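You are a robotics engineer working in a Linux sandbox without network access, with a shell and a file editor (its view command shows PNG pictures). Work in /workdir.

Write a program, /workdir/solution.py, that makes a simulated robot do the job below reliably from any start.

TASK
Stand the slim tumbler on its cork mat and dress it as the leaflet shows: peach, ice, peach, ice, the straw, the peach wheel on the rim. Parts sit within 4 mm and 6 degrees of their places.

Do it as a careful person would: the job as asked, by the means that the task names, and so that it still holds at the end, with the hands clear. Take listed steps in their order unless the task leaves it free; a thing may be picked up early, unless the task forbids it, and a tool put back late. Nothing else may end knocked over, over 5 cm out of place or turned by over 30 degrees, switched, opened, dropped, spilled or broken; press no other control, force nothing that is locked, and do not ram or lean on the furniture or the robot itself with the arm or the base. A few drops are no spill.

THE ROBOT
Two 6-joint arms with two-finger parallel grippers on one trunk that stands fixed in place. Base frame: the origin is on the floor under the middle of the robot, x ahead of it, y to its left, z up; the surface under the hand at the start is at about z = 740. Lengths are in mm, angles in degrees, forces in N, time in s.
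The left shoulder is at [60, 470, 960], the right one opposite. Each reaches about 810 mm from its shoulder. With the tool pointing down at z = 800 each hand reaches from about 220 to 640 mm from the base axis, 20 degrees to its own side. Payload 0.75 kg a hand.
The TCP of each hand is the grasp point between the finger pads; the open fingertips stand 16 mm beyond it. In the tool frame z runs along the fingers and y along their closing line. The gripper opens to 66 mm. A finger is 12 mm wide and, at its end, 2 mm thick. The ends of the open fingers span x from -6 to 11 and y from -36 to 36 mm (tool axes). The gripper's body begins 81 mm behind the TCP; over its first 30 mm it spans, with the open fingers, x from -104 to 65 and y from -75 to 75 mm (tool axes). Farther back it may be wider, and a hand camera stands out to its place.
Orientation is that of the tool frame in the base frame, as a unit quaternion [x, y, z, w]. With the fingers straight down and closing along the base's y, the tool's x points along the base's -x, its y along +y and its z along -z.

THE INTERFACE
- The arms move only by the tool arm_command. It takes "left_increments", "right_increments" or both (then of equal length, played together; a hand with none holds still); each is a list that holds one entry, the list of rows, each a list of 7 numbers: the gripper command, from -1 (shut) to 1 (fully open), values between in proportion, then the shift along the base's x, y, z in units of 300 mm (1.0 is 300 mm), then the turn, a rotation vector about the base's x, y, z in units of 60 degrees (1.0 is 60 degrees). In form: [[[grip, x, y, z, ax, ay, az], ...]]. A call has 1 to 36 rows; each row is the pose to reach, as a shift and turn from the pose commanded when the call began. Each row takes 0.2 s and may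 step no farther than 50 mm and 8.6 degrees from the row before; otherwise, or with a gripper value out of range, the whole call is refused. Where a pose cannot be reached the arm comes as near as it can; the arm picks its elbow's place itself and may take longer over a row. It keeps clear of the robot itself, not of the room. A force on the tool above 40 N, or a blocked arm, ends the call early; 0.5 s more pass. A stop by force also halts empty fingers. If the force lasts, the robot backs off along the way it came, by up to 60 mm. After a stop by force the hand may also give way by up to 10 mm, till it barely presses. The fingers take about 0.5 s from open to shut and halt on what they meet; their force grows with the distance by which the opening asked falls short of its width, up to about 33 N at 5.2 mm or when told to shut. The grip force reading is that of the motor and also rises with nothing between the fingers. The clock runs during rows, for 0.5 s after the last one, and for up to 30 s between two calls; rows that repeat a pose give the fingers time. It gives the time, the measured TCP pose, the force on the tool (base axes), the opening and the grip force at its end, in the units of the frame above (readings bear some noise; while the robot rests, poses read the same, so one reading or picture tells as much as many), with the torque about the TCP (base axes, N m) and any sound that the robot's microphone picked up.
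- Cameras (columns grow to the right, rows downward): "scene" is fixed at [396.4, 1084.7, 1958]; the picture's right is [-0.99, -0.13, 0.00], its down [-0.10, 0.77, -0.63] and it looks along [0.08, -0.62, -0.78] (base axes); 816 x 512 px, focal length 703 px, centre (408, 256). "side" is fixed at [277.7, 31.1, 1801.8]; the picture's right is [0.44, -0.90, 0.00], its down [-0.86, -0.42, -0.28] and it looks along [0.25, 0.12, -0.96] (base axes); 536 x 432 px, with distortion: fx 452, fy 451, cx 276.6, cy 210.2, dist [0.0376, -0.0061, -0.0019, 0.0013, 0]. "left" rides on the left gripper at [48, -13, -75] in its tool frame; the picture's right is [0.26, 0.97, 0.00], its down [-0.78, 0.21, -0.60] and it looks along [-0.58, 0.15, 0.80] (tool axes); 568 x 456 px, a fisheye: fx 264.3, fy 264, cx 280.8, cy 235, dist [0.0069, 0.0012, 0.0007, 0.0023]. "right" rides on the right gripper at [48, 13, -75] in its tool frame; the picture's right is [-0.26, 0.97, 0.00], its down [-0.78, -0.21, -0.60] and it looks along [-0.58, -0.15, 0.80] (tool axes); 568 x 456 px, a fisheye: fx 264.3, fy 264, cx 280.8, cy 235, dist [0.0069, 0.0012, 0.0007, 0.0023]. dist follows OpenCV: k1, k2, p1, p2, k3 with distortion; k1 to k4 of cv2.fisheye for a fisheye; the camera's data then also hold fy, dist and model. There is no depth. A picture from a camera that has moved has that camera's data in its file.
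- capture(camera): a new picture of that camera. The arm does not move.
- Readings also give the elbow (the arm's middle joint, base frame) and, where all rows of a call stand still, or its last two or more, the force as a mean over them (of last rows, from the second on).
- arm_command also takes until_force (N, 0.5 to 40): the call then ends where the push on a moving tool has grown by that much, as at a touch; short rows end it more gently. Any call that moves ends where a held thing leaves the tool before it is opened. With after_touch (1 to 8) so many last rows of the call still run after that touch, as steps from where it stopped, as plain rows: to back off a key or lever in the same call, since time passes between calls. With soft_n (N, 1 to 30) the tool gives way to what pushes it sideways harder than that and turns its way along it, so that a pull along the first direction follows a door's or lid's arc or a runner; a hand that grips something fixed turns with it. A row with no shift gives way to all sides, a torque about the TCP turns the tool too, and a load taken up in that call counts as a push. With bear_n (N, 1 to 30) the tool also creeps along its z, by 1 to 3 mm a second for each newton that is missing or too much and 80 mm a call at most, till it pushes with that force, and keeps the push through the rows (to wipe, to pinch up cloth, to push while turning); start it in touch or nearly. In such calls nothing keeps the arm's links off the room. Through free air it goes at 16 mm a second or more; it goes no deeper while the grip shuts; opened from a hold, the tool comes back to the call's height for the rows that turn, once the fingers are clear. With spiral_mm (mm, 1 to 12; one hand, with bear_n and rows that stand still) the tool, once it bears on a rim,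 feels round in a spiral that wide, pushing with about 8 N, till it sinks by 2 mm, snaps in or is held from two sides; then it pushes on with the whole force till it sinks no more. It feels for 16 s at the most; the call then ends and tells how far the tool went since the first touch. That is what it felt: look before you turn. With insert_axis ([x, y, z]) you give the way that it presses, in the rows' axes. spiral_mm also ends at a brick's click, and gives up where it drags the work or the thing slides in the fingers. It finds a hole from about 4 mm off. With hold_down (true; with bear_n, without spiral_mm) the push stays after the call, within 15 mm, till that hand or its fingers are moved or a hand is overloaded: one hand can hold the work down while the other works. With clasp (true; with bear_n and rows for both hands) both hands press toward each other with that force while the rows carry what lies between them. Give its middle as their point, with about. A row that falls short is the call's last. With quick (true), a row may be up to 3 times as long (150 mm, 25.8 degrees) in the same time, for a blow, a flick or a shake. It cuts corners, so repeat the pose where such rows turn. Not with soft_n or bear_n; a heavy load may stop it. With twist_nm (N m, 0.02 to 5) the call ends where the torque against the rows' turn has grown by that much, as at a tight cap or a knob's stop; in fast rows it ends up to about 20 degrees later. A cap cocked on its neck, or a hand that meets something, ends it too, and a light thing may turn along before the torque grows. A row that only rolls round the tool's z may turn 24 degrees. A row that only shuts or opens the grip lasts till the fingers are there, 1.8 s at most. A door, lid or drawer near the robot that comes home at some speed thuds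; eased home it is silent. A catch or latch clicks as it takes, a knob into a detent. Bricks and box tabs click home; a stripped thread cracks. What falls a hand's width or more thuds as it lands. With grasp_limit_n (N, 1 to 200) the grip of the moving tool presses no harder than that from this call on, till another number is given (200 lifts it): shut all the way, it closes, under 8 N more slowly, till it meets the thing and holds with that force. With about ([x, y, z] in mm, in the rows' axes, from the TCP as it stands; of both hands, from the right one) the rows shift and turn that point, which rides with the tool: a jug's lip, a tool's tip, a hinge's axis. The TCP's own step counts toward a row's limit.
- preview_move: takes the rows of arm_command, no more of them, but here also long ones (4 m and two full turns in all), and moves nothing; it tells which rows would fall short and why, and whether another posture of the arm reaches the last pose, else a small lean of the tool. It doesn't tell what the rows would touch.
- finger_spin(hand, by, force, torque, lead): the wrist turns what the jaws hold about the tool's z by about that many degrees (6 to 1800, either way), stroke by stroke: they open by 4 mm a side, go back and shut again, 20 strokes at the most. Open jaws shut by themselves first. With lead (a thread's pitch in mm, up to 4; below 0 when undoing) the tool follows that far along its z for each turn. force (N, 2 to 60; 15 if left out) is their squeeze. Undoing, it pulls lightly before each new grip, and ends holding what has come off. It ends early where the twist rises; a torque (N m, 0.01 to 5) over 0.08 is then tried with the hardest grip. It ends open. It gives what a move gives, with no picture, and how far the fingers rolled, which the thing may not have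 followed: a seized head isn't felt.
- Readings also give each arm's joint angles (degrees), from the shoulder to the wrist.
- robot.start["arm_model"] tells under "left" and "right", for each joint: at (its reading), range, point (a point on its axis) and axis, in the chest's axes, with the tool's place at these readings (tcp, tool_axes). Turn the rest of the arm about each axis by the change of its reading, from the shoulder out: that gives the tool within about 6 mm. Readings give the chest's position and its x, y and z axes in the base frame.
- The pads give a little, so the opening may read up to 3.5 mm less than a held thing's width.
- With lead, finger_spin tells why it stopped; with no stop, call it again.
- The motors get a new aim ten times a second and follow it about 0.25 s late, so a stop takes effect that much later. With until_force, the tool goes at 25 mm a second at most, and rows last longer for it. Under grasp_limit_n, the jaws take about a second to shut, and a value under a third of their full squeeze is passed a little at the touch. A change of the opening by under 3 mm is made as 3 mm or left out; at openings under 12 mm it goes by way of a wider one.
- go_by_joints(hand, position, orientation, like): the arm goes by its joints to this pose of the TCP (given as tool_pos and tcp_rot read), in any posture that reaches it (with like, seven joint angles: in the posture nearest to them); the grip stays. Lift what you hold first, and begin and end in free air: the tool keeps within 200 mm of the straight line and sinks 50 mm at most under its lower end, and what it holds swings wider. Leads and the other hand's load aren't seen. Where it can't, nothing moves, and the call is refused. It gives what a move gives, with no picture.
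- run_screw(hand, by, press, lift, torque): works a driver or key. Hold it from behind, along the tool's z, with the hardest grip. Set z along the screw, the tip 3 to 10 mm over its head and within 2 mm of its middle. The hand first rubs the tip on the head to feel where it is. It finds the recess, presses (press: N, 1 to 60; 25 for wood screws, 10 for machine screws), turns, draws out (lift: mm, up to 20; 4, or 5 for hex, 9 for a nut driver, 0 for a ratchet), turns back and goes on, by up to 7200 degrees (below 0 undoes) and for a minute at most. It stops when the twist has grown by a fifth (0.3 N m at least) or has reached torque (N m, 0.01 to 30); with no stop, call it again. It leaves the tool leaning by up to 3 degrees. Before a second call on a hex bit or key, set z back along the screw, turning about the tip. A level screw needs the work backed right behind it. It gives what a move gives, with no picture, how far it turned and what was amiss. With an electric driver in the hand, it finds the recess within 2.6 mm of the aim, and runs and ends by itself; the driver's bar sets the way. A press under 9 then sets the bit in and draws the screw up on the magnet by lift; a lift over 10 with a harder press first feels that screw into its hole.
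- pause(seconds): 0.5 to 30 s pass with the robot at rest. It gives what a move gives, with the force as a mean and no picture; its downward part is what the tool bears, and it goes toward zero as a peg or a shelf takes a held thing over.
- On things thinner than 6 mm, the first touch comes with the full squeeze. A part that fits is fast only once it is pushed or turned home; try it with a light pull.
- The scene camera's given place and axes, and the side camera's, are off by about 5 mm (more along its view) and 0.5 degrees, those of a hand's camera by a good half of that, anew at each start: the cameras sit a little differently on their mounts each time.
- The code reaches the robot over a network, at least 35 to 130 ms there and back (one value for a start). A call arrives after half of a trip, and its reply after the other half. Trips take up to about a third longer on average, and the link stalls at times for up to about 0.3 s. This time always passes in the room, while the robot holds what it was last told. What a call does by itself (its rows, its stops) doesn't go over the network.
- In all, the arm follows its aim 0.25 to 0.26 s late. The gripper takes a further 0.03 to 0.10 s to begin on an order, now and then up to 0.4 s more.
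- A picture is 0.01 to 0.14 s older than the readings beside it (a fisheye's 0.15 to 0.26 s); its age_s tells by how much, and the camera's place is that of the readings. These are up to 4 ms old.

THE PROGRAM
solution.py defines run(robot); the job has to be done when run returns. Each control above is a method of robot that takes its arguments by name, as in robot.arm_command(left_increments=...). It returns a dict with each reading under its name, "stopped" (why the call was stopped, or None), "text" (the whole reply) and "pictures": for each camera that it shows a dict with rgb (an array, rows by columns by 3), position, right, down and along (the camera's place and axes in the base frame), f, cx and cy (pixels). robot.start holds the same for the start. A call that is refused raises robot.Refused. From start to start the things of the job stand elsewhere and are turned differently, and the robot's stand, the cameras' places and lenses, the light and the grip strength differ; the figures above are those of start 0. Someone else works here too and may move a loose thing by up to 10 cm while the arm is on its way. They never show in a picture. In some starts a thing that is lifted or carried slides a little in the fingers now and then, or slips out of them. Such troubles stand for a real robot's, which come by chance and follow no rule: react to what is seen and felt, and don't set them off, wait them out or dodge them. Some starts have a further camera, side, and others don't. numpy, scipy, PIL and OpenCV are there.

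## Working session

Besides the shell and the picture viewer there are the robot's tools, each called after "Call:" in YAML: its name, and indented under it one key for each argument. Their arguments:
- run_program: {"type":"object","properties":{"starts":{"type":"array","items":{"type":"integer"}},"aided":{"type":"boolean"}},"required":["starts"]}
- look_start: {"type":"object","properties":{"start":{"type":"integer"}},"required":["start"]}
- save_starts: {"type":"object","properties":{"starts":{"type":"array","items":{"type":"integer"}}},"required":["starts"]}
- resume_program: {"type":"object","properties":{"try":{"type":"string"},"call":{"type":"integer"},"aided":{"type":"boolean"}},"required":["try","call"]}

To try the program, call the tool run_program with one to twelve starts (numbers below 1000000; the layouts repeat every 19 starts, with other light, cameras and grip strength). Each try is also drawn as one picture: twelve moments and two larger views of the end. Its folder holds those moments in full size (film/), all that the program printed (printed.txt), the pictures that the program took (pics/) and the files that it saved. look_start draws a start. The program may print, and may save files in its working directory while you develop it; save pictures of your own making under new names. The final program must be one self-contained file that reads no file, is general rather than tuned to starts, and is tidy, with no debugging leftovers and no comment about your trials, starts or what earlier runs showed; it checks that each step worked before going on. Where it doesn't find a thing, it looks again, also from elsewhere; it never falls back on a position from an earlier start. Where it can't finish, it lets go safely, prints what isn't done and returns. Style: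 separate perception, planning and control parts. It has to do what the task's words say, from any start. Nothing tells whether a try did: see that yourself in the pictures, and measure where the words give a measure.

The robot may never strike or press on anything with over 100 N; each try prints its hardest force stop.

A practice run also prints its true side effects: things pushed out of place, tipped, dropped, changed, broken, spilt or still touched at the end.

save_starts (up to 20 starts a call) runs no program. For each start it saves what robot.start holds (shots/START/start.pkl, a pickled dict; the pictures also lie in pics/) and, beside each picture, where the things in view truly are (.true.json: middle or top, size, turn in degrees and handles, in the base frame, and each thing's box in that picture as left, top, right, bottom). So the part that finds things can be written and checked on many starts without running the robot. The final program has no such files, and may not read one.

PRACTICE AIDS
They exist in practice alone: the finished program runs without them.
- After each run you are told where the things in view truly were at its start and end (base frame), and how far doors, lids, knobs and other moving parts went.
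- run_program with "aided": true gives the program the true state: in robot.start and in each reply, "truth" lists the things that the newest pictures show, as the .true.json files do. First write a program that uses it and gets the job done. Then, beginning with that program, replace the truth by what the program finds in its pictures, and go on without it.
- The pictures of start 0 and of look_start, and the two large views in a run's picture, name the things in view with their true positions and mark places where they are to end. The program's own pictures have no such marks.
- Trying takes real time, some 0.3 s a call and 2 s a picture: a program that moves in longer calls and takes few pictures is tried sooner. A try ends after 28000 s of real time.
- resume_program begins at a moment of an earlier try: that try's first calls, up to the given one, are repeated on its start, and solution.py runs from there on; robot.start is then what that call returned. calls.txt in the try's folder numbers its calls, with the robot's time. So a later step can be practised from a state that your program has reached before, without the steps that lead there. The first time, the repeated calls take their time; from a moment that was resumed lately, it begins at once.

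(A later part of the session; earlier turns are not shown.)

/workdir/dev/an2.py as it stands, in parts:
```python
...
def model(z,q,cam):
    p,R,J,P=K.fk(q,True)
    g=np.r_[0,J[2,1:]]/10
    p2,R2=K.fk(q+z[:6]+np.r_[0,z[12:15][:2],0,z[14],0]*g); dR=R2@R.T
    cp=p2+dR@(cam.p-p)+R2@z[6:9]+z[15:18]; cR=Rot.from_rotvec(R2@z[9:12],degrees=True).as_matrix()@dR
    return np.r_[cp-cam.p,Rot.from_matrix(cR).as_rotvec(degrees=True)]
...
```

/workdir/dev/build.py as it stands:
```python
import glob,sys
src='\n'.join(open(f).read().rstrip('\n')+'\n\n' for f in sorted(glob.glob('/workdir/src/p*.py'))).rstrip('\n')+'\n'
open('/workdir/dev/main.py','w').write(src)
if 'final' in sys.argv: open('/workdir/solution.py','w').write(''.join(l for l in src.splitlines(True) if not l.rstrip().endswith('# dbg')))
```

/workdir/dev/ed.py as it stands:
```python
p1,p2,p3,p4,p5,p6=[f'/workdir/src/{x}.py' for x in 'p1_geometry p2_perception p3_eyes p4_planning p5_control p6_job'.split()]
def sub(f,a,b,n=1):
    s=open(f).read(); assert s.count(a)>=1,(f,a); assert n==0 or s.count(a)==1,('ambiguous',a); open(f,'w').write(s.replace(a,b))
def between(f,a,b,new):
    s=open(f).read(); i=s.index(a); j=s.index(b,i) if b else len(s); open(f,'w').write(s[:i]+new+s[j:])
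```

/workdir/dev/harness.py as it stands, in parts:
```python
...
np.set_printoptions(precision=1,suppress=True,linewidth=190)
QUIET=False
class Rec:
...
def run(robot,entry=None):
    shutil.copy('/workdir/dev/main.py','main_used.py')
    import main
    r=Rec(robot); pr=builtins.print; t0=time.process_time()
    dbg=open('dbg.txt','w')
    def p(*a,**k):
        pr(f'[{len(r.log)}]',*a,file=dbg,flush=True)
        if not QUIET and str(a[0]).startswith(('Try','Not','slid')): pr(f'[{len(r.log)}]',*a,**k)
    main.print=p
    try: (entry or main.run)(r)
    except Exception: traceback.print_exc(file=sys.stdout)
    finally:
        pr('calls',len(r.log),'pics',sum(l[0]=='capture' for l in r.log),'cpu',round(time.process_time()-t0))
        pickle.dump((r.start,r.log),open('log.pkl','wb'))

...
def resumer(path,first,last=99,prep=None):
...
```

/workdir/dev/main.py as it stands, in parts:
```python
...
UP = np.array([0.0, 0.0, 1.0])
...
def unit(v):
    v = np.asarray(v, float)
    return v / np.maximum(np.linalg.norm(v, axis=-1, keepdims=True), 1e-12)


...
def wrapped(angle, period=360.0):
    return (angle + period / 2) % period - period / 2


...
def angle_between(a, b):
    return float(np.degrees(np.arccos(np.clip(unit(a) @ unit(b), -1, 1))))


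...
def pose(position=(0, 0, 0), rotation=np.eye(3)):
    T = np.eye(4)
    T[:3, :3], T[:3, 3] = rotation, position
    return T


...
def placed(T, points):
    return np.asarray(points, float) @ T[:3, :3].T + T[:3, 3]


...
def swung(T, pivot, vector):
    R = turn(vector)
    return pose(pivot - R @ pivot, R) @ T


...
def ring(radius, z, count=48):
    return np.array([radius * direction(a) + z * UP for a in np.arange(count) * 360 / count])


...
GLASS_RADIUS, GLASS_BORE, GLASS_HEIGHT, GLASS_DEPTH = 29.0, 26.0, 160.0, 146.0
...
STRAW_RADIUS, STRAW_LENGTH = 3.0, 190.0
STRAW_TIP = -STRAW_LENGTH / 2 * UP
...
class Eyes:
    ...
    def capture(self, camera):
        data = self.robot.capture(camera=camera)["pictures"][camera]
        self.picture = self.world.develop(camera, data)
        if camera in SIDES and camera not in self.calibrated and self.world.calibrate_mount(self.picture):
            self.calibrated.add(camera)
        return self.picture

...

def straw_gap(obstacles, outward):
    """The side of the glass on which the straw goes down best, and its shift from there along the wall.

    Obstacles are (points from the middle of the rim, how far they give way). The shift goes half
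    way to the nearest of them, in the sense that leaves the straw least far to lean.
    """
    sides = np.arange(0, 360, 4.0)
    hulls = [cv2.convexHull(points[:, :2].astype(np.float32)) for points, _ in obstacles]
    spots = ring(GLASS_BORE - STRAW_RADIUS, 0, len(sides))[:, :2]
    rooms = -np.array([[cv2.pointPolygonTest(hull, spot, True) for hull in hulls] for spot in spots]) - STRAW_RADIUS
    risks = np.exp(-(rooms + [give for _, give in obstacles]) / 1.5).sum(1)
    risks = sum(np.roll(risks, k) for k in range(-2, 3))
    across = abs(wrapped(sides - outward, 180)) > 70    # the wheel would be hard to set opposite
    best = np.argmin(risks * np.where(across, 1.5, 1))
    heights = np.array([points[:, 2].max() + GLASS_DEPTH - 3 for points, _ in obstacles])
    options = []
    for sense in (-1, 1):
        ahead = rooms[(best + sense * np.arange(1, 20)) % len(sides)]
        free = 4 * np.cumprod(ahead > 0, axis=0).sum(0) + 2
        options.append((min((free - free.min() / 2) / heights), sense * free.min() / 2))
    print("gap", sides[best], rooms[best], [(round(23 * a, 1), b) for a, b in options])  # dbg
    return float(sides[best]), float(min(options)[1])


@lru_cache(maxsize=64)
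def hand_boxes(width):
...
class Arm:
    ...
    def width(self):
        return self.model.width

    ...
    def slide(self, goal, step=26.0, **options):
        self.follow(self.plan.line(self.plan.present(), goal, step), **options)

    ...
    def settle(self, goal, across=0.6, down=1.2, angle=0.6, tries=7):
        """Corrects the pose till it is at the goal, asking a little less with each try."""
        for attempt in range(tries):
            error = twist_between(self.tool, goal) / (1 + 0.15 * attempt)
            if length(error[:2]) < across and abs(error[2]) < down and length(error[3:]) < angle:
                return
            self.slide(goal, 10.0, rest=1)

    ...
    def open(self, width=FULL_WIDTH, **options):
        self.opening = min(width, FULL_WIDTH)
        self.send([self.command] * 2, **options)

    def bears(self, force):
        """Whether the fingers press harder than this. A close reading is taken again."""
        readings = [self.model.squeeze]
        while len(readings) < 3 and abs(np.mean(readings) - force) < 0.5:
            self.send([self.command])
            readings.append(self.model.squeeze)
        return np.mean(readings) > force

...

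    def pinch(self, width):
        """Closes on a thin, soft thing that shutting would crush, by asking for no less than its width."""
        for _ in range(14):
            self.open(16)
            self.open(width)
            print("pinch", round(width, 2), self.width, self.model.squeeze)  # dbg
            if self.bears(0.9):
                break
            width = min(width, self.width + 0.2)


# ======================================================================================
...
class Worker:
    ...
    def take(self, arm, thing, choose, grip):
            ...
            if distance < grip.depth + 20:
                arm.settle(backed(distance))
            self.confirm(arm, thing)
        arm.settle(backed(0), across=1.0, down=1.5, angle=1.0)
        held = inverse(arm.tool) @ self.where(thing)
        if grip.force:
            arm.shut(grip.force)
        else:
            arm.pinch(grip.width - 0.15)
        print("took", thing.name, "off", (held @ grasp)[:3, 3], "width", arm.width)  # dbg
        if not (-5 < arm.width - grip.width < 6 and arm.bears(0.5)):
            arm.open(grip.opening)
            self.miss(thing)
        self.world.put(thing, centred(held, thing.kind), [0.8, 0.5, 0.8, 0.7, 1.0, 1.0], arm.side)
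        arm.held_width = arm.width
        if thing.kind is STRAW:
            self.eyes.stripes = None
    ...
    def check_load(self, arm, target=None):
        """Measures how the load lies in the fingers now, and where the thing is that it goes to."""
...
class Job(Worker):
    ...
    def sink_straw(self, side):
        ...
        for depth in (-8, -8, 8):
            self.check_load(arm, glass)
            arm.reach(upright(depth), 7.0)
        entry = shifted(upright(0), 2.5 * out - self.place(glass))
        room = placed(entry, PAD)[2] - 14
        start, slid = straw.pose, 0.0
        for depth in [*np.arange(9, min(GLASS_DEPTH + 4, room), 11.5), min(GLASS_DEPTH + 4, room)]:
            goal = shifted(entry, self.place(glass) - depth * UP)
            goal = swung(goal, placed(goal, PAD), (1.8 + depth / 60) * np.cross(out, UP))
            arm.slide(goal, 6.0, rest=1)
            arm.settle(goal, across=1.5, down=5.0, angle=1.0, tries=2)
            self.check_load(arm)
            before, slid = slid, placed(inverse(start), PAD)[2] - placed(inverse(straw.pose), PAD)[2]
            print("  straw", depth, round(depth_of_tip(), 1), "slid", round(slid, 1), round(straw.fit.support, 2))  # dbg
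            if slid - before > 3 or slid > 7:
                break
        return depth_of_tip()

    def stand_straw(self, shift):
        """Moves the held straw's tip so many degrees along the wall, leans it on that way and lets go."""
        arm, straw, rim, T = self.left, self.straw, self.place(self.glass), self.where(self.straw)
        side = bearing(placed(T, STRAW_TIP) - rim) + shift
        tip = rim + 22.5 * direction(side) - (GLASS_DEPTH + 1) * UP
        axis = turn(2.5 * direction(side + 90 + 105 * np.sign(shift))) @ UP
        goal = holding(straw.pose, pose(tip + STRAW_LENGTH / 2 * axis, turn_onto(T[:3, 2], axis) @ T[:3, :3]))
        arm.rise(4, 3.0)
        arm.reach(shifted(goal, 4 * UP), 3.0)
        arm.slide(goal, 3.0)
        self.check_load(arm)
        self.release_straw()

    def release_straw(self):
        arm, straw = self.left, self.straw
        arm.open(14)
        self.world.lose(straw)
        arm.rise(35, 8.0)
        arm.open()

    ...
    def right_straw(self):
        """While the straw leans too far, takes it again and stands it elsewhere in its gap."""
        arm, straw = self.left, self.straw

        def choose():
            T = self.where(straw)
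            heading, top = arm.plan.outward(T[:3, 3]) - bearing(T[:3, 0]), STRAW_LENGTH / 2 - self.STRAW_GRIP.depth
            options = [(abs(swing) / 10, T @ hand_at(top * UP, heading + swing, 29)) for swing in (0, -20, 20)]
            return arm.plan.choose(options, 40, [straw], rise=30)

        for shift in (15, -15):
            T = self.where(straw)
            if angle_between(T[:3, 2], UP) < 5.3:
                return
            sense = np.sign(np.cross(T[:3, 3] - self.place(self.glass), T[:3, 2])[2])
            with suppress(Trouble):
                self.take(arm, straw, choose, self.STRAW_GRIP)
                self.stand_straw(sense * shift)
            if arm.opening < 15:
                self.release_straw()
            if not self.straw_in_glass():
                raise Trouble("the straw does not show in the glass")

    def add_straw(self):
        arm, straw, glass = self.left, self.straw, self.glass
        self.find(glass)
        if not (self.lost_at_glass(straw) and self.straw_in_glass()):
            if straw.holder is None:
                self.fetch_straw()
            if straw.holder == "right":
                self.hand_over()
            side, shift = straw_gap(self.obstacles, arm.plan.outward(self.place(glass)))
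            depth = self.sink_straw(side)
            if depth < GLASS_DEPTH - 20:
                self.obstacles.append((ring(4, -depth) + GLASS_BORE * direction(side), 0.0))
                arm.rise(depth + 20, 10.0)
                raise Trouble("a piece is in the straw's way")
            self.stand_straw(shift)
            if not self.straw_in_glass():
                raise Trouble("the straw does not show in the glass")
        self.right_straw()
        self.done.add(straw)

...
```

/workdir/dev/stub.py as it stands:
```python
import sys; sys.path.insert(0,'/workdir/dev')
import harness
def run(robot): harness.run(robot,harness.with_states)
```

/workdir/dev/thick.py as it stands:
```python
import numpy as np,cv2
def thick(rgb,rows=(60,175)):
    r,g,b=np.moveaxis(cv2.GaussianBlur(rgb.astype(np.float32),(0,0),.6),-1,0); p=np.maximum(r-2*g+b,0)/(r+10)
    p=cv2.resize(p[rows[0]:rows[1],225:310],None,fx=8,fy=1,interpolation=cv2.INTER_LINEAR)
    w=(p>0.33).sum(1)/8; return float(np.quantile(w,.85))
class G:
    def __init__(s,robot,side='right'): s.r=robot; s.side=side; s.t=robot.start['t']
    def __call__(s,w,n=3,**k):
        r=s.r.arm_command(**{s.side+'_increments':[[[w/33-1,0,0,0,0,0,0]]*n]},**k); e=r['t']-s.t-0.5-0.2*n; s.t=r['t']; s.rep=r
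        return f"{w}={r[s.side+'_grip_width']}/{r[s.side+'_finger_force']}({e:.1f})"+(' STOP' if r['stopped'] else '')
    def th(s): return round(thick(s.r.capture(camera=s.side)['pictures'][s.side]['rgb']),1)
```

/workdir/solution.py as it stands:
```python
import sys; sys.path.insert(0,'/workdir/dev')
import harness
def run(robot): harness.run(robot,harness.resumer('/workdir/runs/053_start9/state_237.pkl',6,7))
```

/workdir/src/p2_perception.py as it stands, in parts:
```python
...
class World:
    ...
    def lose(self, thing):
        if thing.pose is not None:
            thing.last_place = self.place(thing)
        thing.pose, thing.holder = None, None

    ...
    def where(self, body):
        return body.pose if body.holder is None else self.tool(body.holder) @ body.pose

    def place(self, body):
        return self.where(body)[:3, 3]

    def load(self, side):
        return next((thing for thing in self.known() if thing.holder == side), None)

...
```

View /workdir/tmp/a.png

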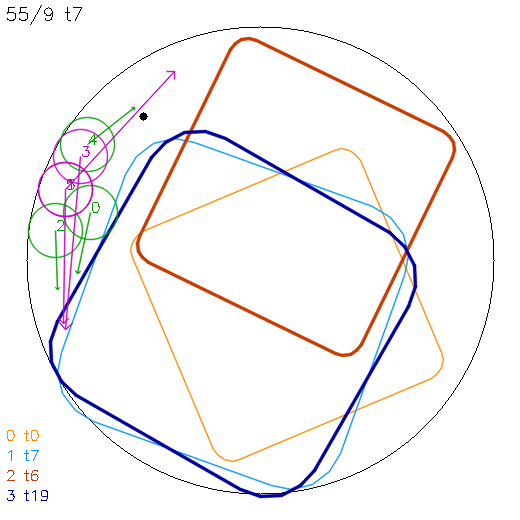

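```bash
cd /workdir; cat > dev/x_creep.py <<'EOF'
import sys; sys.path.insert(0,'/workdir/dev')
import harness, numpy as np
def prep(m,job):
    def tr(j,tag):
        r=j.robot.capture(camera='left'); T={t['name']:t for t in r['truth']}
        s=T.get('striped straw'); g=T.get('slim sugared tumbler')
        if s and g: print(tag,'t',round(r['t'],1),np.subtract(s['centre'],g['centre']),'tilt',s['tilt'],'yaw',s['yaw'],{k:v for k,v in s.items() if k not in('name','centre','tilt','yaw','box','size')} if tag=='held' else '')
    def rel(j):
        arm=j.left; tr(j,'held'); print('est',j.place(j.straw)-j.place(j.glass),m.angle_between(j.where(j.straw)[:3,2],m.UP))
        arm.open(14); tr(j,'open14'); tr(j,'open14')
        j.world.lose(j.straw); arm.open(30); tr(j,'open30')
        for k in range(5): j.robot.pause(seconds=2**k); tr(j,'wait')
        raise SystemError
    m.Job.release_straw=rel
def run(robot):
    import main as m
    old=m.Job.release_straw
    try: harness.run(robot,harness.resumer('/workdir/runs/053_start9/state_237.pkl',6,7,prep))
    finally: m.Job.release_straw=old
EOF
cp dev/x_creep.py solution.py
```

```text
(no output)
```

Call:
resume_program:
  try: "053_start9"
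  call: 237
  aided: true

```text
start 9: the program ran to its end; ended at 433 s after 138 calls; force stops 0; side effects: pg straw is still touched; picture: runs/056_start9/film.png
truly, at the start (base frame, mm): rimmed cork mat middle [556.0, 233.0, 745.0], turned -69.0 degrees; slim sugared tumbler middle [545.0, 398.0, 820.0], turned -106.0 degrees; peach piece middle [396.0, 159.0, 764.0], turned -88.0 degrees; ice block middle [692.0, 526.0, 760.0], turned -137.0 degrees; peach piece middle [438.0, 106.0, 764.0], turned -108.0 degrees; ice block middle [643.0, 493.0, 760.0], turned -151.0 degrees; peach wheel middle [403.0, 51.0, 786.0], turned -100.0 degrees; striped straw middle [595.0, -93.0, 841.0], turned -82.0 degrees; garnish board middle [412.0, 101.0, 761.0], turned -100.0 degrees; wooden straw stand middle [593.0, -92.0, 765.0], turned -82.0 degrees; steel ice pan middle [670.0, 508.0, 746.0], turned -145.0 degrees
truly, at the end (base frame, mm): rimmed cork mat middle [556.0, 233.0, 745.0], turned -69.0 degrees; slim sugared tumbler middle [555.0, 233.0, 825.0], turned -123.0 degrees; peach piece middle [562.0, 229.0, 833.0], turned -27.0 degrees; ice block middle [550.0, 237.0, 864.0], turned 146.0 degrees; peach wheel middle [403.0, 51.0, 786.0], turned -100.0 degrees; striped straw middle [559.0, 254.0, 855.0], turned 15.0 degrees; garnish board middle [412.0, 101.0, 761.0], turned -100.0 degrees; leaflet middle [863.0, 175.0, 873.0], turned -111.0 degrees; steel ice pan middle [670.0, 508.0, 746.0], turned -145.0 degrees; peach cube middle [349.0, -549.0, 753.0], turned -105.0 degrees; cocktail cherry middle [396.0, -561.0, 753.0], turned -78.0 degrees; square fruit dish middle [366.0, -579.0, 746.0], turned -105.0 degrees; peach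 cube middle [383.0, -609.0, 753.0], turned -87.0 degrees; wooden straw stand middle [593.0, -92.0, 765.0], turned -82.0 degrees
Traceback (most recent call last):
  File "/workdir/dev/harness.py", line 23, in run
    try: (entry or main.run)(r)
         ~~~~~~~~~~~~~~~~~~~^^^
  File "/workdir/dev/harness.py", line 61, in entry
    try: job.run()
         ~~~~~~~^^
  File "/workdir/dev/main.py", line 1702, in run
    if not self.complete(step):
           ~~~~~~~~~~~~~^^^^^^
  File "/workdir/dev/harness.py", line 59, in complete
    ok=orig(j,step); s=j.__dict__.pop('steps'); save_state(m,j,f'state_{len(r.log)}.pkl'); j.steps=s; return ok
  File "/workdir/dev/main.py", line 1687, in complete
    step()
    ~~~~^^
  File "/workdir/dev/main.py", line 1623, in add_straw
    self.stand_straw(shift)
    ~~~~~~~~~~~~~~~~^^^^^^^
  File "/workdir/dev/main.py", line 1571, in stand_straw
    self.release_straw()
    ~~~~~~~~~~~~~~~~~~^^
  File "solution.py", line 9, in rel
    arm=j.left; tr(j,'held'); print('est',j.place(j.straw)-j.place(j.glass),m.angle_between(j.where(j.straw)[:3,2],m.UP))
                ~~^^^^^^^^^^
  File "solution.py", line 7, in tr
    if s and g: print(tag,'t',round(r['t'],1),np.subtract(s['centre'],g['centre']),'tilt',s['tilt'],'yaw',s['yaw'],{k:v for k,v in s.items() if k not in('name','centre','tilt','yaw','box','size')} if tag=='held' else '')
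                                    ~^^^^^
KeyError: 't'
calls 138 pics 37 cpu 6
```

```bash
cd /workdir; grep -v "^ \|Traceback" runs/056_start9/printed.txt | cut -c1-250
```

```text
KeyError: 't'
calls 138 pics 37 cpu 6
```

```bash
cd /workdir; sed -i "s/'t',round(r\['t'\],1),//; s/raise SystemError/raise harness.Stop/" dev/x_creep.py; sed -i 's/^QUIET=False/QUIET=False\nclass Stop(BaseException): pass/; s/^    except Exception: traceback.print_exc(file=sys.stdout)/    except Stop: pass\n    except Exception: traceback.print_exc(limit=-3,file=sys.stdout)/' dev/harness.py; cp dev/x_creep.py solution.py
```

```text
(no output)
```

Call:
resume_program:
  try: "053_start9"
  call: 237
  aided: true

```text
start 9: the program ran to its end; ended at 535 s after 204 calls; force stops 0; side effects: none; picture: runs/057_start9/film.png
truly, at the start (base frame, mm): rimmed cork mat middle [556.0, 233.0, 745.0], turned -69.0 degrees; slim sugared tumbler middle [545.0, 398.0, 820.0], turned -106.0 degrees; peach piece middle [396.0, 159.0, 764.0], turned -88.0 degrees; ice block middle [692.0, 526.0, 760.0], turned -137.0 degrees; peach piece middle [438.0, 106.0, 764.0], turned -108.0 degrees; ice block middle [643.0, 493.0, 760.0], turned -151.0 degrees; peach wheel middle [403.0, 51.0, 786.0], turned -100.0 degrees; striped straw middle [595.0, -93.0, 841.0], turned -82.0 degrees; garnish board middle [412.0, 101.0, 761.0], turned -100.0 degrees; wooden straw stand middle [593.0, -92.0, 765.0], turned -82.0 degrees; steel ice pan middle [670.0, 508.0, 746.0], turned -145.0 degrees
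truly, at the end (base frame, mm): rimmed cork mat middle [556.0, 233.0, 745.0], turned -69.0 degrees; slim sugared tumbler middle [555.0, 233.0, 825.0], turned -123.0 degrees; peach piece middle [562.0, 229.0, 833.0], turned -27.0 degrees; ice block middle [550.0, 237.0, 864.0], turned 146.0 degrees; peach wheel middle [403.0, 51.0, 786.0], turned -100.0 degrees; striped straw middle [556.0, 255.0, 854.0], turned 14.0 degrees; garnish board middle [412.0, 101.0, 761.0], turned -100.0 degrees; leaflet middle [863.0, 175.0, 873.0], turned -111.0 degrees; steel ice pan middle [670.0, 508.0, 746.0], turned -145.0 degrees; peach cube middle [349.0, -549.0, 753.0], turned -105.0 degrees; cocktail cherry middle [396.0, -561.0, 753.0], turned -78.0 degrees; square fruit dish middle [366.0, -579.0, 746.0], turned -105.0 degrees; peach cube middle [383.0, -609.0, 753.0], turned -87.0 degrees; wooden straw stand middle [595.0, -93.0, 765.0], turned -81.0 degrees
[60] Trying again, as the straw is not where it was.
held [ 4. 22. 29.] tilt 3 yaw 15.0 {'foot_top_z': [759.0, 949.0]}
est [  5.5  20.8 -50.6] 2.793844992244324
open14 [ 1. 22. 29.] tilt 5 yaw 14.0 
open14 [ 1. 22. 29.] tilt 5 yaw 14.0 
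open30 [ 1. 22. 29.] tilt 5 yaw 14.0 
wait [ 1. 22. 29.] tilt 5 yaw 14.0 
wait [ 1. 22. 29.] tilt 5 yaw 14.0 
wait [ 1. 22. 29.] tilt 5 yaw 14.0 
wait [ 1. 22. 29.] tilt 5 yaw 14.0 
wait [ 1. 22. 29.] tilt 5 yaw 14.0 
calls 204 pics 49 cpu 8
```

```bash
cd /workdir; cat > dev/sthist.py <<'EOF'
import sys,pickle,glob,numpy as np
for d in sorted(sum([glob.glob(f'/workdir/runs/{a}*') for a in sys.argv[1:]],[])):
    try: st,log=pickle.load(open(d+'/log.pkl','rb'))
    except: continue
    o=[];G=None;w=66;prev=None
    for k,(n,kw,r) in enumerate(log):
        if isinstance(r,tuple): continue
        w=r.get('left_grip_width',w)
        if n=='capture' and r.get('truth'):
            T={t['name']:t for t in r['truth']}
            if 'slim sugared tumbler' in T: G=np.array(T['slim sugared tumbler']['centre'])
            s=T.get('striped straw')
            if s and G is not None:
                c=s['centre']-G
                if np.hypot(*c[:2])<30 and c[2]<36:
                    x=f"{'H' if w<8 else 'f'}({np.hypot(*c[:2]):.0f},{np.degrees(np.arctan2(c[1],c[0])):.0f},{c[2]:.0f})t{s['tilt']}"
                    if x!=prev: o.append(f"{k}:{x}")
                    prev=x
    if o: print(d[14:],' '.join(o))
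EOF
python dev/sthist.py 02 03 04 05; grep -B8 -A3 Trying runs/057_start9/dbg.txt | head -30
```

```text
024_start2 126:H(22,58,29)t3 133:f(20,24,28)t10
025_start2 83:H(22,63,33)t2 85:H(22,63,29)t2 89:f(22,98,28)t8
027_start2 88:H(22,68,29)t1 92:f(24,68,29)t0
028_start1 331:H(20,-24,31)t2 333:H(20,-27,29)t2 338:f(20,-33,29)t2 382:f(21,-53,28)t6
028_start3 318:H(21,82,29)t4 320:H(21,79,29)t4 325:f(21,93,28)t7
028_start4 363:H(22,66,32)t2 365:H(22,63,29)t2 370:f(20,27,28)t10 387:H(20,27,28)t10 397:H(21,39,28)t9 402:f(21,39,28)t9 423:H(21,39,28)t9 429:f(21,39,28)t9 445:H(21,39,28)t9 450:f(21,39,28)t9 471:H(21,39,28)t9 498:f(21,39,28)t9
053_start5 312:H(21,-3,32)t1 314:H(21,0,29)t2 319:f(21,0,29)t2 356:f(22,-22,28)t6
053_start6 339:H(21,-121,29)t1 341:H(21,-118,29)t1 346:f(23,-119,29)t0 594:H(23,-119,29)t0 618:f(23,-119,29)t0
053_start8 350:H(21,-14,35)t1 352:H(21,-17,29)t1 357:f(22,-16,29)t0 445:f(23,-15,29)t0 451:f(22,-16,29)t0
053_start9 351:H(21,62,34)t1 354:H(21,62,29)t1 359:f(22,85,29)t5 395:H(21,85,28)t6 400:H(22,74,32)t2 405:f(22,90,29)t5 435:H(21,82,29)t7 441:H(22,80,29)t4 446:f(21,90,28)t6 484:H(21,87,28)t7 489:H(21,71,31)t4 495:f(20,87,28)t8
055_start9 118:H(21,73,35)t1 120:H(21,71,30)t1 123:H(21,73,29)t1 128:H(21,90,30)t5 133:f(21,95,29)t6 135:f(21,95,28)t6 174:H(21,95,28)t6 178:H(20,79,29)t5 183:f(21,93,28)t8 204:H(22,90,28)t8 209:H(22,47,30)t5 214:f(21,39,28)t7
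056_start9 128:H(21,59,30)t1 131:H(22,60,29)t1 136:H(21,79,30)t4
057_start9 180:H(21,62,29)t1 187:H(22,80,29)t3 190:f(22,87,29)t5
[47] pinch 4.8 5.3 0.0
[49] pinch 4.8 4.6 0.0
[51] pinch 4.8 5.3 0.0
[53] pinch 4.8 4.6 0.1
[55] pinch 4.8 5.3 0.0
[57] pinch 4.8 4.6 0.0
[59] pinch 4.8 5.3 0.0
[59] took straw off [0.7 0.4 0.9] width 5.3
[60] Trying again, as the straw is not where it was.
[65] prime 16.1
[67] prime 16.1
[69] prime 16.3
```

```bash
cd /workdir; grep "pinch\|prime\|took\|Try\|gone" runs/057_start9/dbg.txt | tr '\n' ';' | cut -c1-1800; echo; grep "pinch\|prime\|took\|Try\|gone" runs/056_start9/dbg.txt | tr '\n' ';' | cut -c1-1800; cat dev/x_ask.py | head -60
```

```text
[3] gone stand 0.9;[8] prime 15.9;[10] prime 15.9;[12] prime 15.6;[29] pinch 5.85 5.8 0.5;[33] pinch 5.85 5.5 0.5;[37] pinch 5.7 5.3 0.1;[39] pinch 5.5 6.2 0.2;[41] pinch 5.5 4.6 0.0;[43] pinch 4.8 5.3 0.0;[45] pinch 4.8 4.6 0.0;[47] pinch 4.8 5.3 0.0;[49] pinch 4.8 4.6 0.0;[51] pinch 4.8 5.3 0.0;[53] pinch 4.8 4.6 0.1;[55] pinch 4.8 5.3 0.0;[57] pinch 4.8 4.6 0.0;[59] pinch 4.8 5.3 0.0;[59] took straw off [0.7 0.4 0.9] width 5.3;[60] Trying again, as the straw is not where it was.;[65] prime 16.1;[67] prime 16.1;[69] prime 16.3;[71] prime 15.9;[73] prime 15.6;[90] pinch 5.85 5.5 0.6;[94] pinch 5.7 5.5 1.5;[94] took straw off [-0.   0.8  0.2] width 5.5;[106] prime 15.9;[108] prime 15.9;[110] prime 15.6;[125] pinch 5.85 5.8 0.6;[129] pinch 5.85 5.8 1.1;[131] took straw off [0.7 0.4 0.1] width 5.8;

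[3] gone stand 0.92;[10] prime 15.9;[12] prime 15.9;[14] prime 15.6;[31] pinch 5.85 5.5 1.0;[35] pinch 5.7 5.5 1.6;[35] took straw off [1.4 0.2 0.6] width 5.5;[52] prime 15.9;[54] prime 15.9;[56] prime 15.6;[72] pinch 5.85 6.0 1.2;[74] took straw off [ 0.8  0.6 -0.2] width 5.8;
import sys,os; sys.path.insert(0,'/workdir/dev')
import harness, numpy as np
from thick import thick
class Fin(Exception): pass
ASK=5.8; N=60
def entry(r):
    import main as m
    J=m.Job(r); J.survey(); arm=J.right; f=open('jaw.txt','w',buffering=1)
    def th(): return round(thick(r.capture(camera='right')['pictures']['right']['rgb']),1)
    def pinch(w):
        arm.open(13); print('th',th(),file=f)
        for k in range(N):
            t0=r.log[-1][2].get('t',0); arm.opening=ASK; st=arm.send([arm.command]*3); rep=r.log[-1][2]; ex=rep['t']-t0-1.1
            print(f"{arm.width}/{rep['right_finger_force']}"+(f"({ex:.1f})" if 0.25<ex<5 else '')+(' STOP' if st else ''),end=' ',file=f)
            arm.open(13+(k*0.77)%2)
            if k%15==14: print('th',th(),file=f)
        raise Fin
    arm.pinch=pinch
    try: J.fetch_straw()
    except Fin: pass
def run(robot): harness.run(robot,entry)
```

```bash
cd /workdir/dev; cat > e2.py <<'EOF'
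from ed import *
between(p4,'def straw_gap','@lru_cache','''def straw_gap(obstacles, outward):
    """The side of the glass on which the straw has most room. Obstacles are (points, how far they give way)."""
    sides = np.arange(0, 360, 4.0)
    hulls = [(cv2.convexHull(points[:, :2].astype(np.float32)), give) for points, give in obstacles]
    rooms = np.array([[give - STRAW_RADIUS - cv2.pointPolygonTest(hull, spot[:2], True) for hull, give in hulls]
                      for spot in ring(GLASS_BORE - STRAW_RADIUS, 0, len(sides))])
    risks = sum(np.roll(np.exp(-rooms / 1.5).sum(1), k) for k in range(-2, 3))
    risks[abs(wrapped(sides - outward, 180)) > 70] *= 1.5    # there the wheel is hard to set opposite
    print("gap", sides[np.argmin(risks)], rooms[np.argmin(risks)])  # dbg
    return float(sides[np.argmin(risks)])


''')
between(p6,'    def stand_straw','    def release_straw','''    def stand_straw(self):
        """Brings the held straw's top over its tip and lets go."""
        arm, T = self.left, self.where(self.straw)
        tip = placed(T, STRAW_TIP)
        goal = swung(arm.tool, tip, angle_between(T[:3, 2], UP) * unit(np.cross(T[:3, 2], UP)))
        arm.slide(goal, 3.0)
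        arm.settle(goal, across=0.5, down=2.0, angle=0.6)
        self.check_load(arm)
        self.release_straw()

''')
sub(p6,'''        for shift in (15, -15):
            T = self.where(straw)
            if angle_between(T[:3, 2], UP) < 5.3:
                return
            sense = np.sign(np.cross(T[:3, 3] - self.place(self.glass), T[:3, 2])[2])
''','''        for allowed in (1.5, 5.3, 5.3):
            if angle_between(straw.pose[:3, 2], UP) < allowed:
                return
''')
sub(p6,'self.stand_straw(sense * shift)','self.stand_straw()')
sub(p6,'self.stand_straw(shift)','self.stand_straw()')
sub(p6,'side, shift = straw_gap','side = straw_gap')
sub(p6,'(1.8 + depth / 60) * np.cross','2.0 * np.cross')
sub(p6,'"""While the straw leans too far, takes it again and stands it elsewhere in its gap."""','"""Takes the straw again and stands it up, if it has tipped over."""')
between(p5,'    def pinch',None,'''    def pinch(self, width):
        """Closes on a thin, soft thing that shutting would crush, by asking for hardly less than its width."""
        asked = width - 0.15
        for _ in range(10):
            self.open(16)
            self.open(asked)
            print("pinch", round(asked, 2), self.width, self.model.squeeze)  # dbg
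            if self.bears(0.9) or self.width < 0.8 * width:
                break
            asked = np.clip(self.width + 0.2, 0.9 * width, asked)
''')
sub(p6,'arm.pinch(grip.width - 0.15)','arm.pinch(grip.width)')
EOF
python e2.py; cd ..; python dev/build.py; cp dev/stub.py solution.py; grep -h "pinch 9" runs/05[0-4]*/dbg.txt | tail -12 | tr '\n' ';'
```

```text
[563] pinch 9.02 8.6 0.1;[374] pinch 9.6 9.9 0.8;[378] pinch 9.54 9.9 0.5;[382] pinch 9.48 9.0 0.0;[384] pinch 9.43 9.6 0.0;[386] pinch 9.37 9.3 0.0;[388] pinch 9.31 8.6 0.5;[391] pinch 9.25 9.3 0.0;[393] pinch 9.19 8.6 0.7;[397] pinch 9.14 9.0 0.1;[399] pinch 9.08 8.3 0.6;[403] pinch 9.02 9.0 0.1;
```

Call:
run_program:
  starts: [10,13,14,15,16,17,18]
  aided: true

```text
start 10: the program ran to its end; ended at 546 s after 444 calls; force stops 0; side effects: none; picture: runs/058_start10/film.png
truly, at the start (base frame, mm): rimmed cork mat middle [575.0, 218.0, 745.0], turned -111.0 degrees; slim sugared tumbler middle [532.0, 345.0, 820.0], turned -105.0 degrees; peach piece middle [401.0, 129.0, 764.0], turned -113.0 degrees; ice block middle [593.0, 538.0, 760.0], turned -76.0 degrees; peach piece middle [417.0, 63.0, 764.0], turned -133.0 degrees; ice block middle [598.0, 479.0, 760.0], turned -90.0 degrees; peach wheel middle [362.0, 28.0, 786.0], turned -125.0 degrees; striped straw middle [542.0, -103.0, 841.0], turned -85.0 degrees; garnish board middle [391.0, 69.0, 761.0], turned -125.0 degrees; wooden straw stand middle [539.0, -102.0, 765.0], turned -85.0 degrees; steel ice pan middle [598.0, 511.0, 746.0], turned -84.0 degrees
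truly, at the end (base frame, mm): rimmed cork mat middle [575.0, 218.0, 745.0], turned -111.0 degrees; slim sugared tumbler middle [575.0, 220.0, 825.0], turned -117.0 degrees; ice block middle [582.0, 219.0, 801.0], turned 79.0 degrees; ice block middle [571.0, 213.0, 863.0], turned -120.0 degrees; peach wheel middle [601.0, 210.0, 909.0], turned -21.0 degrees; striped straw middle [555.0, 224.0, 854.0], turned 11.0 degrees; peach cube middle [349.0, -549.0, 753.0], turned -105.0 degrees; steel ice pan middle [598.0, 511.0, 746.0], turned -84.0 degrees; cocktail cherry middle [396.0, -561.0, 753.0], turned -78.0 degrees; square fruit dish middle [366.0, -579.0, 746.0], turned -105.0 degrees; wooden straw stand middle [541.0, -102.0, 765.0], turned -85.0 degrees; peach cube middle [383.0, -609.0, 753.0], turned -87.0 degrees
calls 444 pics 111 cpu 27

start 13: the program ran to its end; ended at 618 s after 513 calls; force stops 0; side effects: none; picture: runs/058_start13/film.png
truly, at the start (base frame, mm): rimmed cork mat middle [545.0, 230.0, 745.0], turned -102.0 degrees; slim sugared tumbler middle [651.0, 373.0, 820.0], turned -78.0 degrees; peach piece middle [421.0, 115.0, 764.0], turned -111.0 degrees; ice block middle [672.0, 588.0, 760.0], turned -81.0 degrees; peach piece middle [438.0, 50.0, 764.0], turned -131.0 degrees; ice block middle [672.0, 529.0, 760.0], turned -95.0 degrees; peach wheel middle [384.0, 13.0, 786.0], turned -123.0 degrees; striped straw middle [499.0, -150.0, 841.0], turned -106.0 degrees; garnish board middle [412.0, 55.0, 761.0], turned -123.0 degrees; wooden straw stand middle [497.0, -148.0, 765.0], turned -106.0 degrees
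truly, at the end (base frame, mm): rimmed cork mat middle [545.0, 230.0, 745.0], turned -102.0 degrees; slim sugared tumbler middle [546.0, 229.0, 825.0], turned -95.0 degrees; peach piece middle [550.0, 234.0, 831.0], turned -131.0 degrees; ice block middle [543.0, 223.0, 863.0], turned -118.0 degrees; peach piece middle [541.0, 232.0, 773.0], turned -53.0 degrees; ice block middle [541.0, 226.0, 803.0], turned 20.0 degrees; peach wheel middle [563.0, 207.0, 909.0], turned -53.0 degrees; striped straw middle [532.0, 247.0, 854.0], turned -26.0 degrees; wooden straw stand middle [498.0, -148.0, 765.0], turned -105.0 degrees; peach cube middle [349.0, -549.0, 753.0], turned -105.0 degrees; cocktail cherry middle [396.0, -561.0, 753.0], turned -78.0 degrees; square fruit dish middle [366.0, -579.0, 746.0], turned -105.0 degrees; peach cube middle [383.0, -609.0, 753.0], turned -87.0 degrees; steel ice pan middle [674.0, 560.0, 746.0], turned -89.0 degrees
[247] Trying again, as the straw is not where it was.
[258] Trying again, as the straw is not where it was.
[265] Trying again, as the straw is not where it was.
[455] Trying again, as the wheel is not where it was.
calls 513 pics 115 cpu 28

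start 14: the program ran to its end; ended at 574 s after 473 calls; force stops 0; side effects: none; picture: runs/058_start14/film.png
truly, at the start (base frame, mm): rimmed cork mat middle [592.0, 264.0, 745.0], turned -87.0 degrees; slim sugared tumbler middle [541.0, 417.0, 820.0], turned -96.0 degrees; peach piece middle [425.0, 105.0, 764.0], turned -127.0 degrees; ice block middle [592.0, 606.0, 760.0], turned -116.0 degrees; peach piece middle [425.0, 38.0, 764.0], turned -147.0 degrees; ice block middle [559.0, 556.0, 760.0], turned -130.0 degrees; peach wheel middle [363.0, 17.0, 786.0], turned -139.0 degrees; striped straw middle [525.0, -192.0, 841.0], turned -84.0 degrees; garnish board middle [401.0, 50.0, 761.0], turned -139.0 degrees; wooden straw stand middle [523.0, -190.0, 765.0], turned -84.0 degrees
truly, at the end (base frame, mm): rimmed cork mat middle [592.0, 264.0, 745.0], turned -87.0 degrees; slim sugared tumbler middle [591.0, 264.0, 825.0], turned -110.0 degrees; peach piece middle [585.0, 268.0, 830.0], turned -120.0 degrees; ice block middle [596.0, 270.0, 801.0], turned -164.0 degrees; peach piece middle [584.0, 264.0, 773.0], turned 76.0 degrees; ice block middle [591.0, 270.0, 862.0], turned 145.0 degrees; peach wheel middle [583.0, 290.0, 909.0], turned -72.0 degrees; striped straw middle [586.0, 242.0, 854.0], turned 14.0 degrees; wooden straw stand middle [522.0, -190.0, 765.0], turned -84.0 degrees; peach cube middle [349.0, -549.0, 753.0], turned -105.0 degrees; steel ice pan middle [578.0, 581.0, 746.0], turned -124.0 degrees; cocktail cherry middle [396.0, -561.0, 753.0], turned -78.0 degrees; square fruit dish middle [366.0, -579.0, 746.0], turned -105.0 degrees; peach cube middle [383.0, -609.0, 753.0], turned -87.0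 degrees
calls 473 pics 110 cpu 27

start 15: the program ran to its end; ended at 599 s after 495 calls; force stops 0; side effects: none; picture: runs/058_start15/film.png
truly, at the start (base frame, mm): rimmed cork mat middle [584.0, 267.0, 745.0], turned -120.0 degrees; slim sugared tumbler middle [531.0, 385.0, 820.0], turned -138.0 degrees; peach piece middle [423.0, 118.0, 764.0], turned -90.0 degrees; ice block middle [657.0, 535.0, 760.0], turned -133.0 degrees; peach piece middle [462.0, 63.0, 764.0], turned -110.0 degrees; ice block middle [610.0, 499.0, 760.0], turned -147.0 degrees; peach wheel middle [425.0, 10.0, 786.0], turned -102.0 degrees; striped straw middle [475.0, -151.0, 841.0], turned -138.0 degrees; garnish board middle [435.0, 59.0, 761.0], turned -102.0 degrees; wooden straw stand middle [474.0, -148.0, 765.0], turned -138.0 degrees
truly, at the end (base frame, mm): rimmed cork mat middle [584.0, 267.0, 745.0], turned -120.0 degrees; slim sugared tumbler middle [582.0, 268.0, 825.0], turned -148.0 degrees; peach piece middle [576.0, 271.0, 831.0], turned -120.0 degrees; ice block middle [576.0, 271.0, 862.0], turned 147.0 degrees; peach piece middle [584.0, 267.0, 773.0], turned -20.0 degrees; ice block middle [589.0, 268.0, 803.0], turned -178.0 degrees; peach wheel middle [560.0, 252.0, 909.0], turned 39.0 degrees; striped straw middle [590.0, 288.0, 854.0], turned -55.0 degrees; wooden straw stand middle [473.0, -148.0, 765.0], turned -137.0 degrees; peach cube middle [349.0, -549.0, 753.0], turned -105.0 degrees; cocktail cherry middle [396.0, -561.0, 753.0], turned -78.0 degrees; steel ice pan middle [636.0, 516.0, 746.0], turned -141.0 degrees; square fruit dish middle [366.0, -579.0, 746.0], turned -105.0 degrees; peach cube middle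 [383.0, -609.0, 753.0], turned -87.0 degrees
[299] Trying again, as a piece is in the straw's way.
calls 495 pics 135 cpu 34

start 16: the program ran to its end; ended at 169 s after 112 calls; force stops 0; side effects: none; picture: runs/058_start16/film.png
truly, at the start (base frame, mm): rimmed cork mat middle [563.0, 256.0, 745.0], turned -78.0 degrees; slim sugared tumbler middle [534.0, 423.0, 820.0], turned -75.0 degrees; peach piece middle [352.0, 108.0, 764.0], turned -56.0 degrees; ice block middle [624.0, 615.0, 760.0], turned -75.0 degrees; peach piece middle [415.0, 85.0, 764.0], turned -76.0 degrees; ice block middle [631.0, 556.0, 760.0], turned -89.0 degrees; peach wheel middle [415.0, 20.0, 786.0], turned -68.0 degrees; striped straw middle [513.0, -105.0, 841.0], turned -88.0 degrees; garnish board middle [396.0, 66.0, 761.0], turned -68.0 degrees; wooden straw stand middle [511.0, -104.0, 765.0], turned -88.0 degrees
truly, at the end (base frame, mm): rimmed cork mat middle [563.0, 256.0, 745.0], turned -78.0 degrees; slim sugared tumbler middle [561.0, 257.0, 825.0], turned -91.0 degrees; peach piece middle [352.0, 108.0, 764.0], turned -56.0 degrees; ice block middle [624.0, 615.0, 760.0], turned -75.0 degrees; peach piece middle [564.0, 257.0, 773.0], turned 130.0 degrees; ice block middle [631.0, 556.0, 760.0], turned -89.0 degrees; peach wheel middle [415.0, 20.0, 786.0], turned -68.0 degrees; striped straw middle [513.0, -105.0, 841.0], turned -88.0 degrees; steel ice pan middle [629.0, 587.0, 746.0], turned -83.0 degrees; peach cube middle [349.0, -549.0, 753.0], turned -105.0 degrees; cocktail cherry middle [396.0, -561.0, 753.0], turned -78.0 degrees; wooden straw stand middle [511.0, -104.0, 765.0], turned -88.0 degrees; square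 fruit dish middle [366.0, -579.0, 746.0], turned -105.0 degrees; peach cube middle [383.0, -609.0, 753.0], turned -87.0 degrees
[96] Trying again, as the ice 1 is not where it was.
[100] Trying again, as the ice 1 is not where it was.
[104] Trying again, as the ice 1 is not where it was.
[108] Trying again, as the ice 1 is not where it was.
[112] Trying again, as the ice 1 is not where it was.
[112] Not done: ice 1, peach 2, ice 2, the straw, the wheel
calls 112 pics 32 cpu 14

start 17: the program ran to its end; ended at 610 s after 535 calls; force stops 0; side effects: none; picture: runs/058_start17/film.png
truly, at the start (base frame, mm): rimmed cork mat middle [592.0, 258.0, 745.0], turned -116.0 degrees; slim sugared tumbler middle [490.0, 399.0, 820.0], turned -140.0 degrees; peach piece middle [500.0, 116.0, 764.0], turned -129.0 degrees; ice block middle [514.0, 605.0, 760.0], turned -83.0 degrees; peach piece middle [496.0, 49.0, 764.0], turned -149.0 degrees; ice block middle [512.0, 545.0, 760.0], turned -97.0 degrees; peach wheel middle [434.0, 31.0, 786.0], turned -141.0 degrees; striped straw middle [562.0, -190.0, 841.0], turned -134.0 degrees; garnish board middle [473.0, 62.0, 761.0], turned -141.0 degrees; steel ice pan middle [515.0, 576.0, 746.0], turned -91.0 degrees; wooden straw stand middle [561.0, -188.0, 765.0], turned -134.0 degrees
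truly, at the end (base frame, mm): rimmed cork mat middle [592.0, 258.0, 745.0], turned -116.0 degrees; slim sugared tumbler middle [591.0, 259.0, 825.0], turned -152.0 degrees; peach piece middle [594.0, 266.0, 830.0], turned -109.0 degrees; ice block middle [585.0, 263.0, 862.0], turned 153.0 degrees; peach piece middle [592.0, 260.0, 773.0], turned -69.0 degrees; ice block middle [592.0, 256.0, 801.0], turned -121.0 degrees; peach wheel middle [580.0, 284.0, 909.0], turned 116.0 degrees; striped straw middle [601.0, 239.0, 854.0], turned -20.0 degrees; steel ice pan middle [515.0, 576.0, 746.0], turned -91.0 degrees; peach cube middle [349.0, -549.0, 753.0], turned -105.0 degrees; wooden straw stand middle [562.0, -188.0, 765.0], turned -134.0 degrees; cocktail cherry middle [396.0, -561.0, 753.0], turned -78.0 degrees; square fruit dish middle [366.0, -579.0, 746.0], turned -105.0 degrees; peach cube middle [383.0, -609.0, 753.0], turned -87.0 degrees
[355] Trying again, as a piece is in the straw's way.
[399] Trying again, as a piece is in the straw's way.
calls 535 pics 126 cpu 30

start 18: the program ran to its end; ended at 365 s after 292 calls; force stops 0; side effects: pg straw is still touched; picture: runs/058_start18/film.png
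truly, at the start (base frame, mm): rimmed cork mat middle [580.0, 237.0, 745.0], turned -85.0 degrees; slim sugared tumbler middle [715.0, 357.0, 820.0], turned -101.0 degrees; peach piece middle [406.0, 132.0, 764.0], turned -76.0 degrees; ice block middle [571.0, 639.0, 760.0], turned -93.0 degrees; peach piece middle [458.0, 89.0, 764.0], turned -96.0 degrees; ice block middle [559.0, 580.0, 760.0], turned -107.0 degrees; peach wheel middle [435.0, 28.0, 786.0], turned -88.0 degrees; striped straw middle [494.0, -111.0, 841.0], turned -79.0 degrees; garnish board middle [434.0, 78.0, 761.0], turned -88.0 degrees; wooden straw stand middle [491.0, -110.0, 765.0], turned -79.0 degrees; steel ice pan middle [567.0, 610.0, 746.0], turned -101.0 degrees
truly, at the end (base frame, mm): rimmed cork mat middle [580.0, 237.0, 745.0], turned -85.0 degrees; slim sugared tumbler middle [578.0, 237.0, 825.0], turned -116.0 degrees; peach piece middle [573.0, 235.0, 831.0], turned 154.0 degrees; ice block middle [572.0, 238.0, 861.0], turned -109.0 degrees; peach piece middle [575.0, 239.0, 773.0], turned -30.0 degrees; ice block middle [583.0, 235.0, 803.0], turned -177.0 degrees; peach wheel middle [435.0, 28.0, 786.0], turned -88.0 degrees; striped straw middle [420.0, 3.0, 930.0], turned -55.0 degrees; garnish board middle [434.0, 78.0, 761.0], turned -88.0 degrees; wooden straw stand middle [492.0, -110.0, 765.0], turned -79.0 degrees
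[29] slid? glass False
[31] slid? glass False
[38] slid? glass False
[44] slid? glass False
[271] Trying again, as the straw is not where it was.
[276] Trying again, as the straw is not where it was.
[281] Trying again, as the straw is not where it was.
[286] Trying again, as the straw is not where it was.
[291] Trying again, as the straw is not where it was.
[292] Not done: the straw, the wheel
calls 292 pics 80 cpu 19
```

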